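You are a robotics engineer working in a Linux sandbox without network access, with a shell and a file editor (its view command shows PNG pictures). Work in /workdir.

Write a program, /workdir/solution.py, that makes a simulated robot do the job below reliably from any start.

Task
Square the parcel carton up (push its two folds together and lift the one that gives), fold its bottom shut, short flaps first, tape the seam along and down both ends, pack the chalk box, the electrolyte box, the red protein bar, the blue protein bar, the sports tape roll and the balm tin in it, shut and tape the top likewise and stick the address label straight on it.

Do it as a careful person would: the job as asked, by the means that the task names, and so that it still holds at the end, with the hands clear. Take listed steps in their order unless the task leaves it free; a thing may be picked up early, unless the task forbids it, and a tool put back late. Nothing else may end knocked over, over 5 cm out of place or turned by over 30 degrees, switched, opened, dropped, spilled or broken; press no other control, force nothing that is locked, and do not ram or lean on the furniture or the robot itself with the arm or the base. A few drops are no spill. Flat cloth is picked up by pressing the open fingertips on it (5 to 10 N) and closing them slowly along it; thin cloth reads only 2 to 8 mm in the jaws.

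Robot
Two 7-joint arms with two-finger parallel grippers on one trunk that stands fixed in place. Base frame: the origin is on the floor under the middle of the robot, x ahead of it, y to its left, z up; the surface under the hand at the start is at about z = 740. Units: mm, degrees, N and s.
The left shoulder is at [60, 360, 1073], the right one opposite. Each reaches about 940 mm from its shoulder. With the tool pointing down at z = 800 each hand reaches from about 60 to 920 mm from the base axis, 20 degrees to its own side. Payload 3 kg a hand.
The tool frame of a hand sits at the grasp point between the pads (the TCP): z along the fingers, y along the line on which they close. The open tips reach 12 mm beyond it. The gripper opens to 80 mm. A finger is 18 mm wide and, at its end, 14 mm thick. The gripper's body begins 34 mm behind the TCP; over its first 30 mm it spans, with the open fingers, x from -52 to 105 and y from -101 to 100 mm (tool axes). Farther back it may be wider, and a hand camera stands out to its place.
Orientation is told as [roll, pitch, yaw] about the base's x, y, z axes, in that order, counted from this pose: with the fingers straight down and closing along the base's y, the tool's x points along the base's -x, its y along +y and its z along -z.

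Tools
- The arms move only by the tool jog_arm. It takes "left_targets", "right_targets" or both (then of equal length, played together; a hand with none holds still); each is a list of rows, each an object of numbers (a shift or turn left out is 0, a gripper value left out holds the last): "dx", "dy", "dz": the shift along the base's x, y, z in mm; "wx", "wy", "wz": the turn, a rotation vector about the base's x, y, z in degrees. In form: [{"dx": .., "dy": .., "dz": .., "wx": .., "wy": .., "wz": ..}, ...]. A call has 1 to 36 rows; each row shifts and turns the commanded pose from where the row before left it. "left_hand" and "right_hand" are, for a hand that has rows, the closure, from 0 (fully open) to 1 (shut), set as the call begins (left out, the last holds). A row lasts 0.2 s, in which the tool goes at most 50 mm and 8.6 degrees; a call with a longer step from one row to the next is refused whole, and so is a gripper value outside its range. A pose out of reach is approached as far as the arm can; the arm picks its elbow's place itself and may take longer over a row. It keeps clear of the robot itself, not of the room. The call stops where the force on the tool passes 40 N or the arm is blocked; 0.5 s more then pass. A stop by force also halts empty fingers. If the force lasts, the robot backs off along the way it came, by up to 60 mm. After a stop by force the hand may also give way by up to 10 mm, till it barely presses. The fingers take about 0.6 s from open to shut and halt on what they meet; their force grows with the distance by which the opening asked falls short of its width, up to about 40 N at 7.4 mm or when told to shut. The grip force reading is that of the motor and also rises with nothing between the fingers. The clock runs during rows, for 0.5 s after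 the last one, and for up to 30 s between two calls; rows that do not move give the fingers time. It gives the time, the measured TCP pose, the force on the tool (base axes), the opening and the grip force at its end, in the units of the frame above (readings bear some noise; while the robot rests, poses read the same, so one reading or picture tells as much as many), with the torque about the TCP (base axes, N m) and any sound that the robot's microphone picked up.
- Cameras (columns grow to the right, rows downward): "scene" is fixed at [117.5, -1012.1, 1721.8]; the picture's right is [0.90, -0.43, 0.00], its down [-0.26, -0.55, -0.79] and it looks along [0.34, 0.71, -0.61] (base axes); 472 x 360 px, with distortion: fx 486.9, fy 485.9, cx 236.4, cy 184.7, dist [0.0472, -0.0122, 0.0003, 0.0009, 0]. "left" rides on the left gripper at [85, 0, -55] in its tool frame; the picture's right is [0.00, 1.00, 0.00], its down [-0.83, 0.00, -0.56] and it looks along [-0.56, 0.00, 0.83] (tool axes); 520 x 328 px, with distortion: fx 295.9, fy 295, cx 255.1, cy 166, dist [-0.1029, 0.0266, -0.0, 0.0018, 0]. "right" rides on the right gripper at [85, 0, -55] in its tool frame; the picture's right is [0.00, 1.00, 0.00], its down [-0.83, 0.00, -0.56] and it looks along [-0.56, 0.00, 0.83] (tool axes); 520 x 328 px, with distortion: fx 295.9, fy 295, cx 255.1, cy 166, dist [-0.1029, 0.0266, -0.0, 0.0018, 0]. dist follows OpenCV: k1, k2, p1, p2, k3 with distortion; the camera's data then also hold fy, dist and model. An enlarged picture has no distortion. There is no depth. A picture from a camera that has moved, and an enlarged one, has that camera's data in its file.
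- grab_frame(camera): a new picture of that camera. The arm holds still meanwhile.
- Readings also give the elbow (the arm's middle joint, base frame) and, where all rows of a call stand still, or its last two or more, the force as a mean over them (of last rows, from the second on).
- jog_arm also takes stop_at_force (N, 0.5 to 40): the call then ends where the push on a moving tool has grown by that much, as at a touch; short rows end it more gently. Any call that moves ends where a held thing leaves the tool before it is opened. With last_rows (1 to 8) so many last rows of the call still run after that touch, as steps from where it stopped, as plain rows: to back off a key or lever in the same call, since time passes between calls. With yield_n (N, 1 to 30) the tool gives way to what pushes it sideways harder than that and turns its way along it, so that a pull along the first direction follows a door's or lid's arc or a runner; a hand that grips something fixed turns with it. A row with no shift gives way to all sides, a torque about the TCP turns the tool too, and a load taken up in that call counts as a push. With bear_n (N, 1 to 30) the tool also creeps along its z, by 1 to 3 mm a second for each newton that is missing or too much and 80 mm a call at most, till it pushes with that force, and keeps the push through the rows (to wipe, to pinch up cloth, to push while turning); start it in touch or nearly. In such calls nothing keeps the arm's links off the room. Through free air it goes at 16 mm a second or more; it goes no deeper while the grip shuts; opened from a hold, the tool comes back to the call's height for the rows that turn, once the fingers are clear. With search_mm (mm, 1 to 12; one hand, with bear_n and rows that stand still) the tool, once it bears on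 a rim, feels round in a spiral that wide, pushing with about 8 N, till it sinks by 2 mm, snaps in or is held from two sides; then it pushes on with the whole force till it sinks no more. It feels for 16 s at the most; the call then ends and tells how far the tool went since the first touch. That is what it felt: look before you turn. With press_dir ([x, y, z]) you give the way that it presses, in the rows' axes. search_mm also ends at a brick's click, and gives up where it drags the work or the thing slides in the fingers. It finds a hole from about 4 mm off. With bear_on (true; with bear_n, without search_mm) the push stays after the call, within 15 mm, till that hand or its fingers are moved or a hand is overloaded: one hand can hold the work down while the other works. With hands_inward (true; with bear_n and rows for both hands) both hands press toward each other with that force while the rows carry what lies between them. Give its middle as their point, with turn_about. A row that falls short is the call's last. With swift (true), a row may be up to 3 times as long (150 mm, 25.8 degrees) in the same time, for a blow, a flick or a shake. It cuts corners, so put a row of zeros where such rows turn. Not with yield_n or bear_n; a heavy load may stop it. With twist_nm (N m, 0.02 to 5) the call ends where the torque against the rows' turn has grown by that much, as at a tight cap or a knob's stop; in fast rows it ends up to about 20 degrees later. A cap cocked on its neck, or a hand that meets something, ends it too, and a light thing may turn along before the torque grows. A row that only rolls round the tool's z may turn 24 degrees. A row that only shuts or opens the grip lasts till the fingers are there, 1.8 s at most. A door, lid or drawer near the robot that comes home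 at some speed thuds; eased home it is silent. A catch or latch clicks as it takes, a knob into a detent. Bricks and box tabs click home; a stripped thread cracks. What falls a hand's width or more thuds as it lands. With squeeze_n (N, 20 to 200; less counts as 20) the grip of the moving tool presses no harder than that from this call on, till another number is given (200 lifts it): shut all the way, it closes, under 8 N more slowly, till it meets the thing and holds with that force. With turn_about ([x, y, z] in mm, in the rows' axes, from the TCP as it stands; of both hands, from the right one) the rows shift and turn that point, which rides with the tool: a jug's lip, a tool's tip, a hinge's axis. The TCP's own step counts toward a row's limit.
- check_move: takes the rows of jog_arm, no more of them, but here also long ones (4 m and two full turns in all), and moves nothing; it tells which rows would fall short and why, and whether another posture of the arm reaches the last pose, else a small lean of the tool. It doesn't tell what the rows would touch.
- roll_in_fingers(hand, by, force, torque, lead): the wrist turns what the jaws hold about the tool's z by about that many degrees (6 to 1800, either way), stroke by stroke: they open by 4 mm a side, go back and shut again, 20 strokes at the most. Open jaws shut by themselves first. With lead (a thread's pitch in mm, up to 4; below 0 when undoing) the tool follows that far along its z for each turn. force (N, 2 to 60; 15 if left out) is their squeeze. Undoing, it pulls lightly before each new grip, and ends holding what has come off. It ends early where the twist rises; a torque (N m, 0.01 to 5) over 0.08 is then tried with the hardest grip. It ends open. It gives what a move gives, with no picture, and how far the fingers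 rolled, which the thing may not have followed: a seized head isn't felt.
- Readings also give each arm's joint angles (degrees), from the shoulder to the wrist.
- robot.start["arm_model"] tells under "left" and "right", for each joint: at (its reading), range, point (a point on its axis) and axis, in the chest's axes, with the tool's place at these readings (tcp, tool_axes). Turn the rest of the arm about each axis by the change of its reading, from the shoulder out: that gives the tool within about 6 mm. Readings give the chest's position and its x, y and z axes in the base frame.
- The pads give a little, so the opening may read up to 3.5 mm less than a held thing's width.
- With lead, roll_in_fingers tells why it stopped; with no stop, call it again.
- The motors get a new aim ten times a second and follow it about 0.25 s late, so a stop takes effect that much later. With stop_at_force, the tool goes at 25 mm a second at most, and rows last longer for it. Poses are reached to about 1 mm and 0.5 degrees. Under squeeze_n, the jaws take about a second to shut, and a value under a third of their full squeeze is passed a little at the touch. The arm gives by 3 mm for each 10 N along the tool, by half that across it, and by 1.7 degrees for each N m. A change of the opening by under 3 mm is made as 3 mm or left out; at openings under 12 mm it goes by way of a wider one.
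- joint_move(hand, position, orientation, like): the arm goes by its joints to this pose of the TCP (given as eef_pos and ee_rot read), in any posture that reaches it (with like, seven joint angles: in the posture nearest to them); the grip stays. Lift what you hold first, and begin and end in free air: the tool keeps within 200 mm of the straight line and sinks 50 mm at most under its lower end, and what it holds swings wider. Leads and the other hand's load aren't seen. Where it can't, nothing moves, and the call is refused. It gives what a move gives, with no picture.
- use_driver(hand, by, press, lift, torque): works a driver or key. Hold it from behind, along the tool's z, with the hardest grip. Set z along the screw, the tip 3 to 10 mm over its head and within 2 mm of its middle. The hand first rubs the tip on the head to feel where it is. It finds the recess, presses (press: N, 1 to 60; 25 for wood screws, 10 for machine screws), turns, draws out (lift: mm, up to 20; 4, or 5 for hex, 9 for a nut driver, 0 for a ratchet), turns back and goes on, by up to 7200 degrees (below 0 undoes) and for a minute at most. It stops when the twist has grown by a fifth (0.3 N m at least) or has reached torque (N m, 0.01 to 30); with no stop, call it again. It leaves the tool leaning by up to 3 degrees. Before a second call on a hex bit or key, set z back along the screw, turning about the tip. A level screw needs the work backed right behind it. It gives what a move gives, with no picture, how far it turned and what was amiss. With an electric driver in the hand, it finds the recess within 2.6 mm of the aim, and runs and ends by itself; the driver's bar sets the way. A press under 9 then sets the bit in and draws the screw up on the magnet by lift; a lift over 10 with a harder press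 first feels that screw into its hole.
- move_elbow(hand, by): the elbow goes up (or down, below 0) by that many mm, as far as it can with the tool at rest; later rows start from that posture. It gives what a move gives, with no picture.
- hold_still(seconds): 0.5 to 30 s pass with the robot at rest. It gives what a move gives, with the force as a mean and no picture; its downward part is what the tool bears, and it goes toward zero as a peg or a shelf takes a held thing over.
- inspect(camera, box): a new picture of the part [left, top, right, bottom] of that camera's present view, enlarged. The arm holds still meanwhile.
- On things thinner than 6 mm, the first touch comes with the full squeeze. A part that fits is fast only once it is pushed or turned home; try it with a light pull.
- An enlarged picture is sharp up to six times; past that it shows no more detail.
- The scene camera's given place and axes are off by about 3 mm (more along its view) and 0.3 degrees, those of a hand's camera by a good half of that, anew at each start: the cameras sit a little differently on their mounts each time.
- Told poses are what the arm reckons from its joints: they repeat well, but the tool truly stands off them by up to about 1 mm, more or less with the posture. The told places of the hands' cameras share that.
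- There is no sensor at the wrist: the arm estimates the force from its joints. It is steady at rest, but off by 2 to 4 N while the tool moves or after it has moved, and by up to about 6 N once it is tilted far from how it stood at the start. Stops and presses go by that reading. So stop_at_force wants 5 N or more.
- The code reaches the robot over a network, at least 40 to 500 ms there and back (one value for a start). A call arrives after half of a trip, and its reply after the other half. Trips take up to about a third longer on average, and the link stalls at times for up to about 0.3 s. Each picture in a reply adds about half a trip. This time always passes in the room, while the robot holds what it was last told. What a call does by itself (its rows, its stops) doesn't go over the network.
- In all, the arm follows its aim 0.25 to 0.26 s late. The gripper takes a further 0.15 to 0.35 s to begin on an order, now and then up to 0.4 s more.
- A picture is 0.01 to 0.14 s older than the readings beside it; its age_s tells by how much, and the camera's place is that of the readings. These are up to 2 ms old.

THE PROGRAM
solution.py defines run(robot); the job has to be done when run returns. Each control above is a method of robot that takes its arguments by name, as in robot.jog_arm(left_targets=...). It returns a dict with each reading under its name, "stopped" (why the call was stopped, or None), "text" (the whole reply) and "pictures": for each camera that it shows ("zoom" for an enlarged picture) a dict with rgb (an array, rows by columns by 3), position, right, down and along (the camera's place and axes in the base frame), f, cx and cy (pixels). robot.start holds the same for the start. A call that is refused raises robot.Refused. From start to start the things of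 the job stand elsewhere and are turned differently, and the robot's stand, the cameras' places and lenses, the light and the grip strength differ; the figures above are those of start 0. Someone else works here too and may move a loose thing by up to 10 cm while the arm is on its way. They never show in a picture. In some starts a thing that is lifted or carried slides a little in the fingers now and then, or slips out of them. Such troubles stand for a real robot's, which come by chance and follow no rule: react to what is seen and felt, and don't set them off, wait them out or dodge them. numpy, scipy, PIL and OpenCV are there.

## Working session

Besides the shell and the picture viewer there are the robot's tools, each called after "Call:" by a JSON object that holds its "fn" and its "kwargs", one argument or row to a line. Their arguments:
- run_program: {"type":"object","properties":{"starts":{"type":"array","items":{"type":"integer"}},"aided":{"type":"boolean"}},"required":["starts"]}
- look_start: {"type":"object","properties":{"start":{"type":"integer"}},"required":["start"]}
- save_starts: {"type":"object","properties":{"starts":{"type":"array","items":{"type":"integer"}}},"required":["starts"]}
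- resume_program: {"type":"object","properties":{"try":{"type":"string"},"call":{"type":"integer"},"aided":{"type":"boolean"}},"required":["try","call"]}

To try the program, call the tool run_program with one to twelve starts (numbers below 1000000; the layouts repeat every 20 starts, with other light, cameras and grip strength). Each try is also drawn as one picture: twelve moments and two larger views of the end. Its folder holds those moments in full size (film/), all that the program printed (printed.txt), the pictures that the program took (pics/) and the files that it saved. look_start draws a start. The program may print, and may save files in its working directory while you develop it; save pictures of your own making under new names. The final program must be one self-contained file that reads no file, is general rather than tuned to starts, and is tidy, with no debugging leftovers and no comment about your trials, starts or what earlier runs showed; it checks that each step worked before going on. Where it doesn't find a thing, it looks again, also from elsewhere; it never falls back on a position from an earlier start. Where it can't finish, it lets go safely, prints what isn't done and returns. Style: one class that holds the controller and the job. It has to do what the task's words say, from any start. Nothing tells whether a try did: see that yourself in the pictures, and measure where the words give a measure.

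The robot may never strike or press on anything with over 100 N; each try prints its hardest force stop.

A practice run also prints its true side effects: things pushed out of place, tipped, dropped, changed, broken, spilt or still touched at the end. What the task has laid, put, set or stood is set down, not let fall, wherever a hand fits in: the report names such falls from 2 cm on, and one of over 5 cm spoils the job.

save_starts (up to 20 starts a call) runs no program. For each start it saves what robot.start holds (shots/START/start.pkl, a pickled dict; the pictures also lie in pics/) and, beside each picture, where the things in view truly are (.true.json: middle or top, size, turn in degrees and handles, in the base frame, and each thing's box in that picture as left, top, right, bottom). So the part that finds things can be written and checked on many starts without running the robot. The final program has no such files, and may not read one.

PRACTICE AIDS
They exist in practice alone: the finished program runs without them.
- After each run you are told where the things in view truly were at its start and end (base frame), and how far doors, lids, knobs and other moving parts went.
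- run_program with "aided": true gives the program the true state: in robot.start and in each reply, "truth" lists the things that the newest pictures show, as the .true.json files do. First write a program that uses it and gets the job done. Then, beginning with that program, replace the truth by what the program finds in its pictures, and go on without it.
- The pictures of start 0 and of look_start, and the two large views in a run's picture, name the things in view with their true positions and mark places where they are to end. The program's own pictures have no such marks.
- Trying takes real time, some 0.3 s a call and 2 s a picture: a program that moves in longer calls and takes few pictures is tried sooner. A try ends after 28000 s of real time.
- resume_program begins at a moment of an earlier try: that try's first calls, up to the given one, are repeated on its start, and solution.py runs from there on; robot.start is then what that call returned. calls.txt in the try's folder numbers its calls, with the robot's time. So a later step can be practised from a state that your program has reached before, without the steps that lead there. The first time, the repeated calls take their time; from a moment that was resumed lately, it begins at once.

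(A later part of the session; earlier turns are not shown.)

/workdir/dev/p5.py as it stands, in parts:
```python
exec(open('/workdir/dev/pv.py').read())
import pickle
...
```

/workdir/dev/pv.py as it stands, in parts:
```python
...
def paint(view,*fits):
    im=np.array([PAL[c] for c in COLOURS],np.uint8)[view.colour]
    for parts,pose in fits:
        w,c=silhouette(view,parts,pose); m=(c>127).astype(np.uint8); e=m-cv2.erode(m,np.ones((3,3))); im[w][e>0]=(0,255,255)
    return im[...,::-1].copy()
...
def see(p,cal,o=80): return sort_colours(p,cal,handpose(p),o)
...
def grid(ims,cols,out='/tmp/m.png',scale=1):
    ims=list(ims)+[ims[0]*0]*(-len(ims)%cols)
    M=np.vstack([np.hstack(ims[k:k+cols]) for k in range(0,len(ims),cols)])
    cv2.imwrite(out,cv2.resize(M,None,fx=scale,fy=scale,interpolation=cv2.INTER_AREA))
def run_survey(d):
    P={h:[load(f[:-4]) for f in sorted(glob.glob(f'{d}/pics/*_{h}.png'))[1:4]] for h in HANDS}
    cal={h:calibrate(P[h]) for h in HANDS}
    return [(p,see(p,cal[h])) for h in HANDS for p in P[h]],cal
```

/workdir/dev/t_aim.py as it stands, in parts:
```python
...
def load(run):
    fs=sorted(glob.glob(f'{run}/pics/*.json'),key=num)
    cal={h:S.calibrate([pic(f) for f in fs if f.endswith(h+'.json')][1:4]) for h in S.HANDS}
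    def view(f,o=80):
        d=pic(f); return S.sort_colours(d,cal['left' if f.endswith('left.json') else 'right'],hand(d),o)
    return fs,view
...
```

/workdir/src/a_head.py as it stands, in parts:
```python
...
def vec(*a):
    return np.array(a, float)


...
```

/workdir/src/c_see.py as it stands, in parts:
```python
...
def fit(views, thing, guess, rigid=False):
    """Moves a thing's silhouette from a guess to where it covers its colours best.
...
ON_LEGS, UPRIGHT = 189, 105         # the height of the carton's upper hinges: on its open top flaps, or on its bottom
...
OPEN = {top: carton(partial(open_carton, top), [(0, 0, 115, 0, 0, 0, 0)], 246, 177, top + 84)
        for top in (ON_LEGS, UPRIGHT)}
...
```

```bash
cd /workdir && grep -n "pack the balm" -A40 runs/107_start237/log.txt | cut -c1-220 | head -60; for s in 228 232 235 237 239 241 242 243 245 246; do echo == $s; grep -h " in right\| in left" runs/107_start$s/log.txt | cut -c1-150; done
```

```text
149:== pack the balm tin step 13 #486 t872
150-140   see balm tin q0.93 [533, 481, 0] err 0.6 0.2 4.2 
151-141   see balm tin q0.91 [534, 481, 0] err 1.9 -0.2 4.1 
152-142   see balm tin q0.83 [537, 481, 0] err 5.4 -0.4 4.4 
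153-143 room left 97 #496 t887  L [0,1,0] o78.0 m28 R [-1,0,0] o61.8 m41
154-ASTRAY balm tin [ 635. -294.]
155-TROUBLE pack:1763 Trouble('test')
156-144 trouble #506 t905 [615, 13, 792] -63.0 90  L [-1,1,-1] o79.8 m35 R [0,0,-1] o61.8 m41 thud
157-     left [635, -294, 929] [45, 59, 6, 58, -8, 34, 4]
158-     right [421, -321, 1232] [10, -39, -8, 133, 8, 80, -67]
159-145   inside balm tin 0.0000 ('true', -298, -33, 11, 12, 0)
160-      forms 0.93 0.86 0.00 0.00 ([657.0, -305.0, 751.0], 41.0, 0)
161-146   see balm tin q0.93 [660, -307, 0] err 3.1 -1.6 -41.0 
162-147   see balm tin q0.94 [660, -307, 0] err 2.8 -1.7 -40.9 
163-148   see balm tin q0.96 [657, -306, 0] err -0.2 -1.1 -40.9 
164-149 rake [-28.  28.   0.] merit 31 plan 19 lean 90 cam -37 #530 t959  L [0,1,-1] o79.8 m41 R [-1,0,-1] o14.4 m21
165-150   see balm tin q0.94 [634, -282, 0] err 2.9 -1.7 -38.8 
166-151   see balm tin q0.94 [635, -281, -1] err 4.4 -1.4 -39.7 
167-152   see balm tin q0.88 [640, -281, -2] err 8.7 -1.3 -41.2 
168-153 room right 9 #545 t988  L [0,1,0] o79.8 m41 R [0,-1,-1] o77.6 m50
169-154   see OPEN105 q0.95 [550, -27, 122, 0, 2, 0, 4] err 11.6 -0.1 4.6 
170-155 in right True 51.0 #559 t1012 [615, 13, 792] -63.0 90  L [0,1,0] o79.8 m41 R [-1,-2,3] o50.8 m58
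171-TROUBLE pack:1763 _put_in:2128 Trouble('it does not go down')
172-156 trouble #560 t1012 [615, 13, 792] -63.0 90  L [0,1,0] o79.8 m41 R [-1,-2,3] o50.8 m58
173-     left [421, 281, 1232] [12, -39, -5, 133, 10, 78, -63]
174-     right [582, -5, 874] [-12, 37, 47, 115, -50, 34, 35]
175-157   inside balm tin 0.0000 ('true', -259, -64, 11, 6, 0)
176-158   see balm tin q0.94 [635, -282, -2] err 2.8 -1.1 -40.1 
177-159   see balm tin q0.94 [636, -282, -2] err 4.4 -0.7 -39.7 
178-160   see balm tin q0.88 [640, -282, -2] err 8.5 -0.7 -39.9 
179-161 room right 11 #592 t1067  L [0,1,1] o79.8 m41 R [-1,1,-1] o80.0 m49
180-162   see OPEN105 q0.96 [545, -26, 119, 0, 2, 0, 4] err 7.3 0.5 1.6 
181-163 in right False -0.1 #606 t1092 [615, 13, 792] -63.0 90  L [-1,0,1] o79.8 m41 R [0,1,-1] o50.8 m57
182-164   inside balm tin 0.0867 ('true', 1, 32, 74, 41, 0)
183-== fold the top shut step 14 #614 t1106
184-166   see OPEN105 q0.97 [541, -25, 118, -1, 1, 2, 5] err 3.2 1.5 1.0 
185-167   see OPEN105 q0.98 [539, -27, 118, -1, 1, 2, 5] err 1.2 0.2 0.5 
186-168 short #631 t1131 [615, 13, 792] -63.0 90 ltf=118 rtf=120 L [3,-3,3] o0.0 m45 R [-5,5,4] o0.0 m64
187-169 shortoff #634 t1154 [615, 12, 792] -63.0 90 ltf=72 rtf=72 L [-1,2,0] o0.0 m24 R [-1,2,0] o0.0 m74
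188-170   see HALF105 q0.96 [541, -26, 117, -3, 1] err 2.4 1.7 0.1 
189-171   see HALF105 q0.96 [539, -26, 118, -3, 1] err 0.5 2.2 0.4 
== 228
84 in left False -0.5 #310 t578 [660, -7, 792] -63.0 90  L [1,0,3] o49.3 m52 R [1,0,0] o49.0 m48
95 in left False -0.6 #338 t628 [660, -7, 792] -63.0 90  L [2,0,2] o44.6 m53 R [0,1,-2] o49.0 m48
== 232
83 in left False -0.6 #308 t566 [659, 17, 792] -63.0 90  L [0,0,-1] o49.1 m39 R [1,1,0] o48.9 m48
94 in left False -0.7 #338 t620 [659, 17, 792] -63.0 90  L [0,-2,1] o44.7 m54 R [1,1,-2] o48.9 m48
103 in left False 0.1 #368 t675 [660, 17, 792] -63.0 90  L [0,-1,0] o31.7 m58 R [1,1,1] o48.9 m48
112 in left False 2.9 #398 t732 [661, 18, 792] -62.0 90  L [-1,-2,5] o31.5 m61 R [0,1,0] o48.9 m48
131 in right False 2.3 #476 t862 [661, 18, 792] -62.0 90  L [-1,0,0] o79.8 m48 R [0,-1,2] o49.9 m56
146 in right False -0.2 #546 t982 [661, 18, 792] -62.0 90  L [-2,-1,0] o79.6 m48 R [0,1,-1] o50.7 m55
== 235
89 in left False -0.8 #334 t731 [608, -6, 792] -63.0 90  L [0,0,1] o49.3 m52 R [-2,2,0] o49.0 m41
125 in right False -0.8 #482 t1050 [605, -6, 792] -63.0 90  L [0,0,1] o40.3 m41 R [0,1,2] o44.6 m50
136 in left False 1.8 #512 t1117 [605, -6, 792] -63.0 90  L [0,0,0] o31.7 m62 R [-1,2,1] o61.6 m41
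145 in left False -0.5 #540 t1178 [607, -5, 792] -63.0 90  L [0,0,0] o31.7 m64 R [0,2,2] o61.6 m41
154 in left False 1.1 #570 t1242 [607, -5, 792] -63.0 90  L [-1,0,1] o50.8 m17 R [-1,3,2] o61.6 m41
169 in right False 0.1 #636 t1373 [606, -4, 792] -63.0 90  L [1,1,0] o79.6 m41 R [1,0,1] o50.4 m55
== 237
88 in left False -0.5 #318 t588 [612, 12, 792] -63.0 90  L [1,1,-1] o49.2 m59 R [2,1,-2] o49.0 m41
109 in right False 0.2 #392 t708 [612, 12, 792] -63.0 90  L [1,0,-1] o79.8 m41 R [-1,1,-1] o44.8 m52
120 in left False 1.1 #424 t765 [613, 13, 792] -63.0 90  L [1,1,0] o31.6 m62 R [0,2,-1] o61.8 m41
129 in left False -0.4 #452 t814 [614, 13, 792] -63.0 90  L [1,1,0] o31.6 m62 R [0,1,-1] o61.8 m41
137 in left False 0.7 #480 t863 [615, 13, 792] -63.0 90  L [0,1,0] o51.0 m21 R [0,0,-1] o61.8 m41
155 in right True 51.0 #559 t1012 [615, 13, 792] -63.0 90  L [0,1,0] o79.8 m41 R [-1,-2,3] o50.8 m58
163 in right False -0.1 #606 t1092 [615, 13, 792] -63.0 90  L [-1,0,1] o79.8 m41 R [0,1,-1] o50.8 m57
== 239
80 in left False -0.3 #297 t663 [572, 3, 792] -63.0 90  L [-1,-2,-2] o49.3 m47 R [0,-1,-1] o49.0 m36
98 in right False -0.1 #370 t822 [572, 3, 792] -63.0 90  L [0,-1,-1] o79.8 m36 R [0,-1,0] o44.9 m14
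107 in left False 0.3 #401 t893 [573, 4, 792] -63.0 90  L [1,-2,-1] o31.6 m58 R [-1,-1,0] o61.9 m37
116 in left False 0.6 #429 t955 [574, 4, 792] -63.0 90  L [0,0,-1] o31.6 m57 R [0,-1,0] o61.9 m37
128 in left False 0.5 #470 t1060 [574, 4, 792] -63.0 90  L [-1,-2,-1] o49.9 m21 R [0,-1,0] o61.9 m37
136 in left False 0.4 #498 t1119 [574, 4, 792] -63.0 90  L [-1,-2,-1] o50.9 m20 R [0,-1,0] o61.9 m37
== 241
100 in left False 0.0 #361 t632 [597, -13, 792] -63.0 90  L [-2,-1,2] o49.3 m59 R [0,0,1] o49.0 m40
116 in right False 0.1 #425 t735 [597, -13, 792] -63.0 90  L [-1,-1,1] o79.9 m40 R [-1,1,2] o44.6 m37
125 in left False 1.4 #459 t793 [599, -12, 792] -63.0 90  L [-1,0,2] o31.7 m62 R [-1,0,1] o61.6 m39
135 in left False -0.3 #489 t846 [601, -11, 792] -63.0 90  L [0,-1,1] o31.7 m64 R [-2,2,0] o61.6 m39
144 in left False 0.5 #517 t896 [601, -11, 792] -63.0 90  L [0,0,2] o51.5 m32 R [-2,1,1] o61.6 m39
165 in right False 1.2 #599 t1019 [601, -11, 792] -62.0 90  L [0,0,1] o79.9 m40 R [-1,0,3] o50.8 m49
== 242
84 in left False -0.1 #313 t583 [660, 19, 792] -63.0 90  L [-2,0,-2] o49.4 m37 R [-1,0,-2] o49.0 m47
94 in left False 0.0 #341 t635 [661, 19, 792] -63.0 90  L [-2,0,-3] o45.1 m55 R [0,1,-4] o49.0 m47
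104 in left False 0.5 #371 t691 [663, 20, 792] -63.0 90  L [-2,-1,-3] o31.7 m58 R [-2,1,-1] o49.0 m47
120 in right False -0.1 #439 t810 [663, 20, 792] -63.0 90  L [-2,0,-4] o80.0 m47 R [0,-2,1] o31.7 m38
128 in left False 1.0 #469 t863 [663, 20, 792] -63.0 90  L [-2,1,-1] o50.2 m33 R [0,1,-2] o47.7 m47
145 in right False 0.4 #544 t987 [664, 21, 792] -63.0 90  L [-2,1,-1] o79.7 m47 R [-1,-2,-1] o50.9 m56
== 243
90 in left False -0.3 #342 t694 [606, -4, 792] -63.0 90  L [-1,-1,1] o49.4 m58 R [0,1,1] o48.9 m40
99 in left False 0.4 #372 t753 [607, -4, 792] -63.0 90  L [-2,0,0] o45.0 m60 R [-2,0,1] o48.9 m40
110 in left False 0.4 #402 t816 [609, -3, 792] -62.0 90  L [-1,1,1] o31.7 m62 R [-2,-1,1] o48.9 m40
120 in left False 0.4 #430 t877 [610, -2, 792] -62.0 90  L [0,0,0] o31.7 m29 R [-1,0,1] o48.9 m40
136 in right True 72.3 #496 t1004 [611, -2, 792] -62.0 90  L [1,-1,0] o80.1 m41 R [-1,-1,-1] o50.2 m55
144 in right True 73.2 #541 t1090 [612, -1, 792] -62.0 90  L [0,0,-1] o80.1 m40 R [0,-1,-1] o49.9 m55
152 in right True 72.4 #586 t1177 [613, -1, 792] -62.0 90  L [0,1,0] o80.1 m41 R [0,0,0] o49.9 m56
160 in right False 0.5 #631 t1266 [615, 1, 792] -61.0 90  L [0,1,0] o80.1 m41 R [0,0,2] o49.9 m58
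== 245
83 in left False -0.3 #312 t688 [659, 6, 792] -63.0 90  L [0,0,-1] o49.3 m54 R [1,1,1] o49.0 m47
99 in right False 0.1 #384 t836 [659, 6, 792] -63.0 90  L [0,0,-2] o80.0 m48 R [0,0,0] o45.2 m27
108 in left False 0.7 #416 t905 [660, 7, 792] -63.0 90  L [1,1,-2] o31.6 m58 R [2,0,0] o62.1 m48
118 in left False 0.4 #446 t969 [661, 7, 792] -63.0 90  L [2,0,-2] o31.6 m60 R [1,0,2] o62.1 m48
127 in left False 1.4 #474 t1032 [661, 7, 792] -63.0 90  L [0,0,-1] o51.0 m36 R [1,0,1] o62.1 m48
142 in right False 0.2 #546 t1174 [661, 7, 792] -63.0 90  L [0,-1,-2] o80.0 m48 R [1,0,1] o50.5 m55
== 246
87 in left False -0.5 #323 t619 [552, -7, 792] -63.0 90  L [-1,0,0] o49.4 m25 R [-2,-1,-2] o48.9 m35
97 in left False 0.5 #351 t672 [552, -7, 792] -63.0 90  L [-1,0,1] o44.9 m57 R [0,0,-2] o48.9 m35
120 in left False 1.0 #421 t822 [553, -6, 792] -63.0 90  L [-1,-1,1] o31.5 m31 R [-1,-1,-3] o48.9 m35
136 in right False 0.1 #488 t939 [553, -6, 792] -63.0 90  L [-1,0,1] o79.8 m35 R [-1,0,-2] o31.5 m31
144 in left False 0.5 #518 t993 [553, -6, 792] -63.0 90  L [-1,1,1] o51.0 m20 R [-1,0,-2] o47.7 m35
162 in right False 0.4 #597 t1144 [553, -6, 792] -63.0 90  L [0,0,0] o79.8 m35 R [0,-1,-2] o50.8 m34
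```

```bash
cd /workdir && for s in 228 232 235 237 239 241 242 243 245 246; do echo == $s; grep -h " in right\| in left\|see OPEN105" runs/107_start$s/log.txt | awk '/see OPEN105/{l=$0; n++; next} {sub(/.*q0/,"q0",l); print $3,$4, n, l; n=0}' | cut -c1-110; done
```

```text
== 228
left False 2 q0.98 [584, -47, 117, 0, 2, 2, 3] err 1.7 -0.6 0.3 
left False 1 q0.97 [583, -45, 118, 0, 2, 2, 3] err -0.2 1.9 0.7 
== 232
left False 2 q0.99 [585, -22, 117, 0, 2, 2, 2] err 2.9 0.9 -0.2 
left False 1 q0.98 [583, -22, 118, 0, 2, 2, 2] err 1.3 1.3 0.4 
left False 1 q0.97 [583, -22, 118, 0, 2, 2, 2] err 1.1 1.2 0.4 
left False 1 q0.97 [584, -21, 118, 0, 2, 2, 2] err 1.3 1.0 0.8 
right False 1 q0.96 [590, -21, 118, 0, 2, 2, 2] err 6.0 0.7 0.6 
right False 1 q0.96 [591, -21, 118, 0, 2, 2, 2] err 6.8 1.1 0.9 
== 235
left False 2 q0.96 [532, -45, 117, 0, 2, 5, 6] err 1.1 0.3 -0.0 
right False 5 q0.94 [528, -45, 118, 0, 3, 5, 6] err 0.4 1.0 1.0 
left False 1 q0.95 [530, -45, 118, 0, 3, 5, 6] err 1.8 0.8 0.9 
left False 1 q0.94 [530, -45, 118, 0, 3, 5, 6] err 1.8 0.9 1.0 
left False 1 q0.95 [533, -43, 117, 0, 3, 5, 6] err 3.3 1.8 0.1 
right False 1 q0.94 [533, -41, 118, 0, 3, 5, 6] err 4.1 2.8 0.5 
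== 237
left False 2 q0.99 [538, -29, 117, 0, 2, 0, 4] err 3.9 -1.3 0.6 
right False 1 q0.97 [534, -30, 117, 0, 2, 0, 4] err -0.1 -2.6 0.1 
left False 1 q0.98 [537, -27, 118, 0, 2, 0, 4] err 2.6 0.4 0.9 
left False 1 q0.98 [539, -26, 118, 0, 2, 0, 4] err 2.8 0.6 0.7 
left False 1 q0.97 [544, -27, 119, 0, 2, 0, 4] err 7.3 -0.3 1.2 
right True 1 q0.95 [550, -27, 122, 0, 2, 0, 4] err 11.6 -0.1 4.6 
right False 1 q0.96 [545, -26, 119, 0, 2, 0, 4] err 7.3 0.5 1.6 
== 239
left False 2 q0.97 [496, -33, 116, -1, 3, 4, 4] err 2.1 3.2 -0.3 
right False 1 q0.94 [495, -37, 118, -1, 3, 4, 4] err 0.3 -0.7 0.7 
left False 1 q0.95 [496, -34, 117, -1, 3, 4, 4] err 1.4 1.8 0.5 
left False 1 q0.94 [497, -34, 117, -1, 3, 4, 4] err 1.5 1.4 0.7 
left False 1 q0.96 [500, -32, 117, -1, 3, 4, 4] err 3.8 3.9 0.0 
left False 1 q0.96 [501, -32, 117, -1, 3, 4, 4] err 4.1 3.4 0.1 
== 241
left False 2 q0.98 [522, -52, 117, -2, 3, 2, 5] err 2.4 -0.2 0.1 
right False 1 q0.94 [520, -53, 117, -2, 3, 2, 5] err 0.3 -0.8 0.2 
left False 1 q0.96 [522, -50, 117, -2, 3, 2, 5] err 2.0 2.1 0.5 
left False 1 q0.96 [524, -49, 117, -2, 3, 2, 5] err 1.8 2.1 0.2 
left False 1 q0.96 [529, -50, 118, -2, 3, 2, 5] err 4.9 0.8 0.3 
right False 1 q0.95 [530, -48, 118, -2, 3, 2, 5] err 6.0 2.9 0.6 
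== 242
left False 2 q0.98 [587, -18, 117, 0, 3, 3, 3] err 4.1 3.0 0.3 
left False 1 q0.96 [585, -18, 118, 0, 3, 3, 3] err 2.8 2.9 0.9 
left False 1 q0.95 [587, -18, 118, 0, 3, 3, 3] err 2.7 2.7 0.5 
right False 1 q0.94 [587, -22, 117, 0, 3, 3, 3] err 1.0 -1.6 0.2 
left False 1 q0.96 [592, -16, 118, 0, 3, 3, 3] err 6.0 3.9 0.2 
right False 1 q0.95 [593, -17, 117, 0, 3, 3, 3] err 6.8 3.0 0.2 
== 243
left False 2 q0.99 [531, -43, 117, 0, 2, 2, 1] err 2.9 1.1 0.3 
left False 1 q0.98 [530, -41, 118, 0, 2, 2, 1] err 0.8 2.2 1.0 
left False 1 q0.97 [531, -40, 118, 0, 2, 2, 1] err 1.5 2.9 0.7 
left False 1 q0.96 [533, -40, 118, 0, 2, 2, 1] err 1.1 2.8 0.8 
right True 1 q0.96 [541, -38, 121, 0, 2, 2, 1] err 7.6 4.2 2.7 
right True 1 q0.96 [541, -38, 121, 0, 2, 2, 1] err 6.9 3.9 2.6 
right True 1 q0.96 [542, -38, 121, 0, 2, 2, 1] err 7.1 4.0 2.8 
right False 1 q0.96 [543, -37, 121, 0, 2, 2, 1] err 7.0 4.1 2.9 
== 245
left False 2 q0.98 [585, -31, 117, -1, 2, 3, 2] err 3.2 2.1 0.1 
right False 1 q0.97 [583, -33, 118, -1, 2, 3, 2] err 1.9 0.4 0.7 
left False 1 q0.97 [584, -31, 118, -1, 2, 3, 2] err 2.4 2.8 0.7 
left False 1 q0.97 [584, -30, 118, -1, 2, 3, 2] err 1.9 2.8 0.3 
left False 1 q0.96 [588, -30, 118, -1, 2, 3, 2] err 4.6 2.5 0.3 
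right False 1 q0.96 [590, -30, 118, -1, 2, 3, 2] err 6.6 2.7 0.8 
== 246
left False 2 q0.97 [477, -46, 118, 0, 1, 4, 2] err 2.3 0.4 0.4 
left False 1 q0.96 [476, -46, 118, 0, 1, 4, 2] err 0.9 0.7 0.5 
left False 1 q0.95 [476, -45, 118, 0, 1, 4, 2] err 0.8 1.1 0.3 
right False 1 q0.94 [476, -47, 117, 0, 1, 4, 2] err 0.2 -1.0 0.1 
left False 1 q0.95 [480, -46, 118, 0, 1, 4, 2] err 3.6 -0.4 0.4 
right False 1 q0.95 [480, -47, 118, 0, 1, 4, 2] err 4.3 -1.2 0.8 
```

```bash
cd /workdir && sed -n 488,498p runs/107_start243/calls.txt | cut -c1-200; ls runs/107_start243/pics | wc -l; ls runs/107_start243/pics | sed -n 1,6p; sed -n 1,60p dev/pv.py
```

```text
488 993.8 s joint_move
489 994.8 s jog_arm
490 995.2 s grab_frame
491 995.7 s grab_frame
492 997.3 s jog_arm
493 998.8 s jog_arm
494 1004.3 s jog_arm
495 1004.7 s grab_frame
496 1005.2 s grab_frame
497 1007.0 s jog_arm
498 1009.1 s jog_arm
356
000_left.json
000_left.png
000_right.json
000_right.png
000_scene.json
000_scene.png
import sys,time,glob; sys.path.insert(0,'/workdir/dev')
for f in sorted(glob.glob('/workdir/src/[a-c]_*.py')): exec(open(f).read())
import lays
from lays import truth, rundir
from ortho import load
PAL=dict(table=(60,90,110),grey=(128,128,128),card=(190,140,90),red=(255,0,0),green=(0,200,0),blue=(0,0,255),purple=(170,0,220),yellow=(255,255,0),orange=(255,130,0),white=(255,255,255),black=(0,0,0),hidden=(255,170,200))
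def paint(view,*fits):
    im=np.array([PAL[c] for c in COLOURS],np.uint8)[view.colour]
    for parts,pose in fits:
        w,c=silhouette(view,parts,pose); m=(c>127).astype(np.uint8); e=m-cv2.erode(m,np.ones((3,3))); im[w][e>0]=(0,255,255)
    return im[...,::-1].copy()
def handpose(p):
    R=np.column_stack([p['right'],p['down'],p['along']])@np.array([[0,1,0],[-0.8290,0,-0.5592],[-0.5592,0,0.8290]]); return p['position']-R@CAMERA,R
def see(p,cal,o=80): return sort_colours(p,cal,handpose(p),o)
def survey(i):
    P={n:load(rundir(i)+'/'+n) for n in ('items','tools','flat')+(('back',) if i>=10 else ())}
    cl,cr=calibrate([P['items']]),calibrate([p for n,p in P.items() if n!='items'])
    return {n:see(p,cl if n=='items' else cr) for n,p in P.items()}
def grid(ims,cols,out='/tmp/m.png',scale=1):
    ims=list(ims)+[ims[0]*0]*(-len(ims)%cols)
    M=np.vstack([np.hstack(ims[k:k+cols]) for k in range(0,len(ims),cols)])
    cv2.imwrite(out,cv2.resize(M,None,fx=scale,fy=scale,interpolation=cv2.INTER_AREA))
def run_survey(d):
    P={h:[load(f[:-4]) for f in sorted(glob.glob(f'{d}/pics/*_{h}.png'))[1:4]] for h in HANDS}
    cal={h:calibrate(P[h]) for h in HANDS}
    return [(p,see(p,cal[h])) for h in HANDS for p in P[h]],cal
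```

```bash
cd /workdir && cat > /tmp/b1.py <<'E'
exec(open('/workdir/dev/pv.py').read())
import os
d='runs/107_start243'
_,cal=run_survey(d)
calls=[l.split() for l in open(d+'/calls.txt')]
grabs=[int(c[0]) for c in calls if c[-1]=='grab_frame']
fs=sorted(glob.glob(d+'/pics/*.png'))[3:]
print(len(grabs),len(fs))
k=grabs.index(490)
print(fs[k],fs[k+1])
views=[see(load(f[:-4]),cal['left' if 'left' in f else 'right'],o) for f,o in zip(fs[k:k+2],(50,80))]
th=OPEN[UPRIGHT]
true=vec(533.4,-42.2,118.3,0,2,2,1)
q,p=fit(views,th,true,True); print(q,p-true)
for v in views: print(fit([v],th,true,True)[1]-true)
ims=[cv2.imread(f) for f in fs[k:k+2]]+[paint(v,(th.shape(*true[3:]),true)) for v in views]
grid(ims,2)
E
python3 /tmp/b1.py
```

```text
175 175
runs/107_start243/pics/534_right.png runs/107_start243/pics/535_left.png
0.9620065 [6.08729905 3.58850809 1.83248947 0.         0.         0.
 0.        ]
[6.41505683 4.33702489 1.06095238 0.         0.         0.
 0.        ]
[ 3.2973296  -3.3520143   0.01441295  0.          0.          0.
  0.        ]
```

View /tmp/m.png

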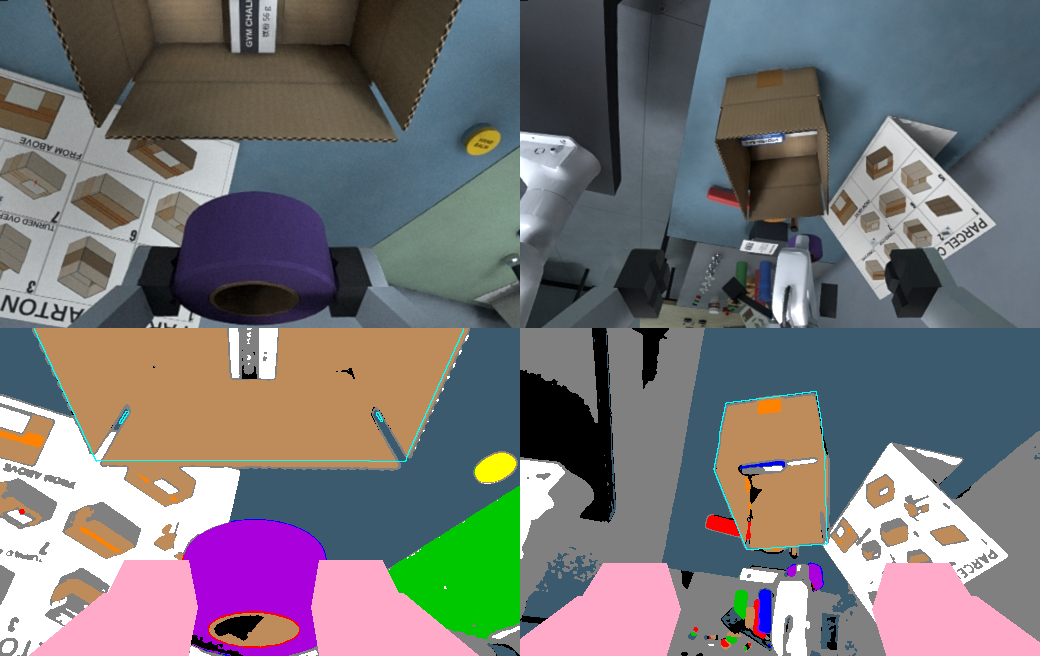

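```bash
cd /workdir && grep -n "pack the balm" -A75 runs/107_start243/log.txt | cut -c1-190 | grep -v "^[0-9]*-     left\|^[0-9]*-     right"
```

```text
186:== pack the balm tin step 13 #639 t1283
187-163   see balm tin q0.92 [561, 389, 0] err 1.0 -1.7 -15.1 
188-164   see balm tin q0.91 [562, 390, 1] err 1.9 -1.2 -14.3 
189-165   see balm tin q0.80 [566, 390, 1] err 6.2 -0.5 -14.4 
190-166 room left 87 #649 t1300  L [-1,-2,2] o80.1 m31 R [0,-1,2] o68.1 m41
191-ASTRAY balm tin [ 508. -260.]
192-TROUBLE pack:1763 Trouble('test')
193-167 trouble #661 t1325 [615, 1, 792] -61.0 90  L [0,0,2] o79.8 m32 R [-2,-1,0] o68.1 m41 thud
196-168   inside balm tin 0.0000 ('true', -221, -143, 13, 19, 5)
197-      forms 0.64 0.81 0.14 0.00 ([534.0, -301.0, 753.0], 51.0, 5)
198-169   see balm tin q0.81 [542, -299, 116] err 7.6 1.8 -25.1 
199-170   see balm tin q0.87 [532, -298, 195] err -1.6 3.1 -36.4 
200-171   see balm tin q0.88 [531, -300, 286] err -3.4 0.5 -34.8 
201-172   see balm tin q0.83 [537, -301, 329] err 2.9 -0.3 7.8 
202-173   see balm tin q0.86 [531, -299, 413] err -3.1 2.2 1.9 
203-174   see balm tin q0.89 [531, -304, 503] err -2.8 -2.8 1.7 
204-TROUBLE pack:1757 pick:1811 recover:1038 topple:1079 Trouble('the balm tin does not stay in one place')
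205-175 trouble #698 t1390 [615, 1, 792] -61.0 90  L [1,-1,-1] o79.8 m40 R [1,0,2] o52.0 m32
208-176   inside balm tin 0.0000 ('true', -221, -143, 13, 19, 5)
209-      forms 0.61 0.81 0.10 0.00 ([534.0, -301.0, 753.0], 51.0, 5)
210-177   see balm tin q0.81 [543, -302, 105] err 8.6 -0.5 -36.5 
211-178   see balm tin q0.82 [539, -301, 140] err 5.3 0.5 -1.5 
212-179   see balm tin q0.00 [537, -307, 136] err 3.5 -6.3 -4.7 FAIL
213-180   see balm tin q0.76 [544, -299, 124] err 9.5 1.9 -16.8 
214-181   see balm tin q0.00 [521, -300, 129] err -12.7 1.2 -12.5 FAIL
215-182   see balm tin q0.73 [543, -299, 124] err 9.3 1.9 -17.1 
216-183   see balm tin q0.14 [548, -304, 114] err 14.3 -2.7 -27.1 FAIL
217-184   see balm tin q0.73 [543, -299, 124] err 8.9 2.0 -16.8 
218-TROUBLE pack:1757 pick:1811 recover:1038 Trouble('the balm tin is not in the fingers')
219-185 trouble #746 t1483 [615, 1, 792] -61.0 90  L [0,0,0] o79.8 m40 R [-1,-1,2] o51.5 m60
222-186   inside balm tin 0.0000 ('true', -221, -143, 13, 19, 5)
223-187   see balm tin q0.45 [548, -301, 0] err 14.1 0.0 38.8 FAIL
224-188   see balm tin q0.97 [537, -300, 122] err 3.0 1.0 -18.6 
225-189   see balm tin q0.89 [540, -294, 116] err 7.3 7.3 -25.1 
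226-190 room right -5 #772 t1549  L [1,1,1] o79.8 m40 R [0,-1,4] o77.5 m27
227-TROUBLE pack:1757 pick:1817 _move2:2080 Trouble("stopped in row 2 (right hand): the force on the tool changed by as much as was asked; the commanded pose now lies on the row's line, as f
228-191 trouble #774 t1551 [615, 1, 792] -61.0 90  L [0,0,-2] o79.8 m40 R [0,-1,4] o77.5 m27
231-192   inside balm tin 0.0000 ('true', -220, -144, 13, 19, 5)
232-193   see balm tin q0.43 [548, -301, 0] err 14.6 -0.3 38.9 FAIL
233-194   see balm tin q0.96 [535, -305, 129] err 1.7 -4.1 -11.7 
234-195   see balm tin q0.97 [536, -304, 128] err 2.7 -2.9 -12.5 
235-196   see balm tin q0.96 [539, -308, 128] err 6.0 -7.1 -13.1 
236-197 room right -8 #800 t1594  L [-1,0,0] o79.8 m40 R [0,0,2] o77.5 m31
237-TROUBLE pack:1757 pick:1817 _move2:2080 Trouble("stopped in row 3 (right hand): the force on the tool changed by as much as was asked; the commanded pose now lies on the row's line, as f
238-198 trouble #802 t1597 [615, 1, 792] -61.0 90  L [-1,1,1] o79.8 m40 R [2,-1,5] o77.5 m31
241-199   inside balm tin 0.0000 ('true', -218, -146, 13, 19, 5)
242-200   see balm tin q0.48 [544, -301, 0] err 13.7 -0.6 39.0 FAIL
243-201   see balm tin q0.96 [533, -299, 128] err 2.7 1.2 -13.4 
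244-202   see balm tin q0.83 [533, -291, 130] err 6.2 9.2 -10.9 
245-203 room right -9 #828 t1663  L [1,0,0] o79.8 m40 R [0,-2,3] o78.0 m27
246-TROUBLE pack:1757 pick:1817 _move2:2080 Trouble("stopped in row 2 (right hand): the force on the tool changed by as much as was asked; the commanded pose now lies on the row's line, as f
247-204 trouble #830 t1665 [615, 1, 792] -61.0 90  L [0,-1,-1] o79.8 m40 R [1,-2,2] o78.0 m27
250-end t1665 cpu 92
```

```bash
cd /workdir && cat dev/ed.py && cat dev/final.py && cat dev/all.sh && sed -n 1,60p dev/fuzz.py && cat dev/e_right.py
```

```text
A,B,C,D=['/workdir/src/'+n for n in('a_head.py','b_arm.py','c_see.py','d_job.py')]
def sub(f,a,b,n=1):
    s=open(f).read(); assert s.count(a)>=1,(f,a[:60]); assert n!=1 or s.count(a)==1,('many',a[:60]); open(f,'w').write(s.replace(a,b))
def between(f,a,b,new):
    s=open(f).read(); i=s.index(a); j=s.index(b,i); open(f,'w').write(s[:i]+new+s[j:])
#!/usr/bin/env python3
"""Builds the tidy solution.py from src/ (without the trace calls) and lists unused names and long lines."""
import ast,glob,sys,re
s=''.join(open(f).read() for f in sorted(glob.glob('/workdir/src/[a-y]_*.py')))
DBG={'trace','seen','planned','inside','trouble'}
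def isdbg(n):
    if isinstance(n,ast.If) and not n.orelse: return all(map(isdbg,n.body))
    return isinstance(n,ast.Expr) and isinstance(n.value,ast.Call) and isinstance(n.value.func,ast.Attribute) and n.value.func.attr in DBG and getattr(n.value.func.value,'id','')=='self'
drop=set()
for n in ast.walk(ast.parse(s)):
    if isinstance(n,ast.stmt) and isdbg(n): drop|=set(range(n.lineno,n.end_lineno+1))
s=''.join(l for k,l in enumerate(s.splitlines(True),1) if k not in drop)
for a,b in [("why = self.move(left=[at(168","self.move(left=[at(168")]:
    s=s.replace(a,b)
t=ast.parse(s)
out=sys.argv[1] if len(sys.argv)>1 else '/workdir/solution.py'
open(out,'w').write(s)
loads=[n.id for n in ast.walk(t) if isinstance(n,ast.Name) and isinstance(n.ctx,ast.Load)]+[n.attr for n in ast.walk(t) if isinstance(n,ast.Attribute) and isinstance(n.ctx,ast.Load)]
for n in ast.walk(t):
    if isinstance(n,ast.FunctionDef):
        if n.name not in loads and n.name not in('run','__init__'): print('unused def',n.name)
        st={x.id for x in ast.walk(n) if isinstance(x,ast.Name) and isinstance(x.ctx,ast.Store)}|{a.arg for a in n.args.args}
        ld={x.id for x in ast.walk(n) if isinstance(x,ast.Name) and isinstance(x.ctx,ast.Load)}
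        for u in st-ld-{'_','self'}: print('unused var',n.name,u)
for n in t.body:
    for x in ast.walk(n) if isinstance(n,ast.Assign) else []:
        if isinstance(x,ast.Name) and isinstance(x.ctx,ast.Store) and x.id not in loads: print('unused global',x.id)
for k,l in enumerate(s.splitlines(),1):
    if len(l)>120: print('long',k,len(l),l.strip()[:70])
print(len(s.splitlines()),'lines')
#!/bin/bash
cd /workdir; export OMP_NUM_THREADS=1; python3 dev/fake.py 0 1 2 3 4 5 6 7 8 9 > /tmp/f1.txt 2>&1 & python3 dev/fake.py 10 11 12 13 14 15 16 17 18 19 > /tmp/f2.txt 2>&1; wait; cat /tmp/f1.txt /tmp/f2.txt | sed 's/ t[0-9]* calls.*//' | paste - - | tr -s ' \t' ' '
"""fuzz.py seeds...: dry run with random stops, refusals and slips; reports exceptions that are no Trouble"""
import sys,io,contextlib,traceback,random
src=open('/workdir/dev/fake.py').read().split("if __name__")[0]; exec(src)
class Fuzz(Fake):
    hot=0
    def check(s,h,w): pass
    def mishap(s):
        s.hot-=1
        if s.armed and s.rng.random()<(0.12 if s.hot>0 else 0.012):
            s.hot=14 if s.hot<=0 else s.hot; return True
    def spoil(s,r,hands):
        for h in hands:
            if h in s.b.loads and s.rng.random()<.5: s.o[h]=0
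        r=s.rep(); r['stopped']='fuzz'; return r
    def jog_arm(s,**k):
        keep={h:s.o[h] for h in HANDS if h in s.b.loads and k.get(h+'_hand')==1}
        r=Fake.jog_arm(s,**k); s.o.update(keep); r=s.rep()
        return s.spoil(r,[h for h in HANDS if h+'_targets' in k]) if s.mishap() else r
    def joint_move(s,**k):
        bad=s.mishap()
        if bad and s.rng.random()<.5: raise s.Refused('fuzz')
        r=Fake.joint_move(s,**k)
        return s.spoil(r,[k['hand']]) if bad else r
class D(Dry):
    def trouble(s):
        t,e,tb=sys.exc_info(); s.n+=1
        if t not in (Trouble,Fake.Refused): s.bugs.append(repr(e)[:80]+' '+' '.join(f'{f.name}:{f.lineno}' for f in traceback.extract_tb(tb)))
    def trace(s,tag,cam=None):
        if tag[:2]=='==': s.at=s.n
        s.robot.armed=s.n-s.at<2 and s.corners is not None
    def get_clear(s,g):
        Packer.get_clear(s,g); s.trace('')
    def sight(s,name,views,rigid=1):
        s.fallen.discard(name)
        if name not in s.poses or name in ITEMS and leeway(name,s.poses[name],s.site[None],SEAM,OUTLINE)[0]<-30 and s.things['carton'] is not FLAT: s.poses[name]=vec(600,380,0) if name in ITEMS else vec(600,-380,0)
        return True
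for seed in map(int,sys.argv[1:]):
    t0=time.time(); r=Fuzz(seed%20); r.rng=random.Random(seed); r.armed=False; b=D(r); r.b=b; b.i=seed%20; b.notes=[]; b.force_site=None; b.bugs=[]; b.n=0
    out=io.StringIO()
    try:
        with contextlib.redirect_stdout(out): b.run()
    except Exception: b.bugs.append('CRASH '+traceback.format_exc()[-400:])
    L=out.getvalue().splitlines()
    print(seed,'troubles',b.n,'unclear',sum('get clear' in l for l in L),L[-1][:50],'|',L[-2][:90] if L[-1][0]=='N' else '','cpu%.0f'%(time.time()-t0),*['\n    '+x for x in dict.fromkeys(b.bugs)],flush=True)

def _rng(self, k): return np.random.default_rng(int(self.robot.start['pictures']['left']['rgb'].astype(np.int64).sum()) + 1000 * int(k))
_pi = Packer.put_in
def _put_in(self, name):
    rng = _rng(self, 7); done = vars(self).setdefault('botched', set())
    if name in (list(ITEMS)[rng.integers(0, 5)], 'balm tin') and name not in done and self.packing == 'left':
        done.add(name); rng = _rng(self, len(name))
        for _ in range(400):
            p = vec(rng.uniform(450, 800), rng.uniform(-350, -40), TABLE); u = unit((p - SHOULDERS['left']) * (1, 1, 0))
            at = (p + Z * 110, lean(u, 45))
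            if reaching_hand(p + Y * 20) == 'right' and self.room(p[None] + Z * 5)[0] > 70 and self.hand_room('left', at, 80) > 10 and self.plan('left', [shifted(at, Z * 100), at])[0] > 5:
                self.swing('left', [shifted(at, Z * 100), at]); self.move(left=at, may_stop=True)
                self.set_jaws('left', 80, squeeze_n=200); self.wait(1); self.holds('left'); log('ASTRAY', name, p[:2].round())
                raise Trouble('test')
    _pi(self, name)
Packer.put_in = _put_in
```

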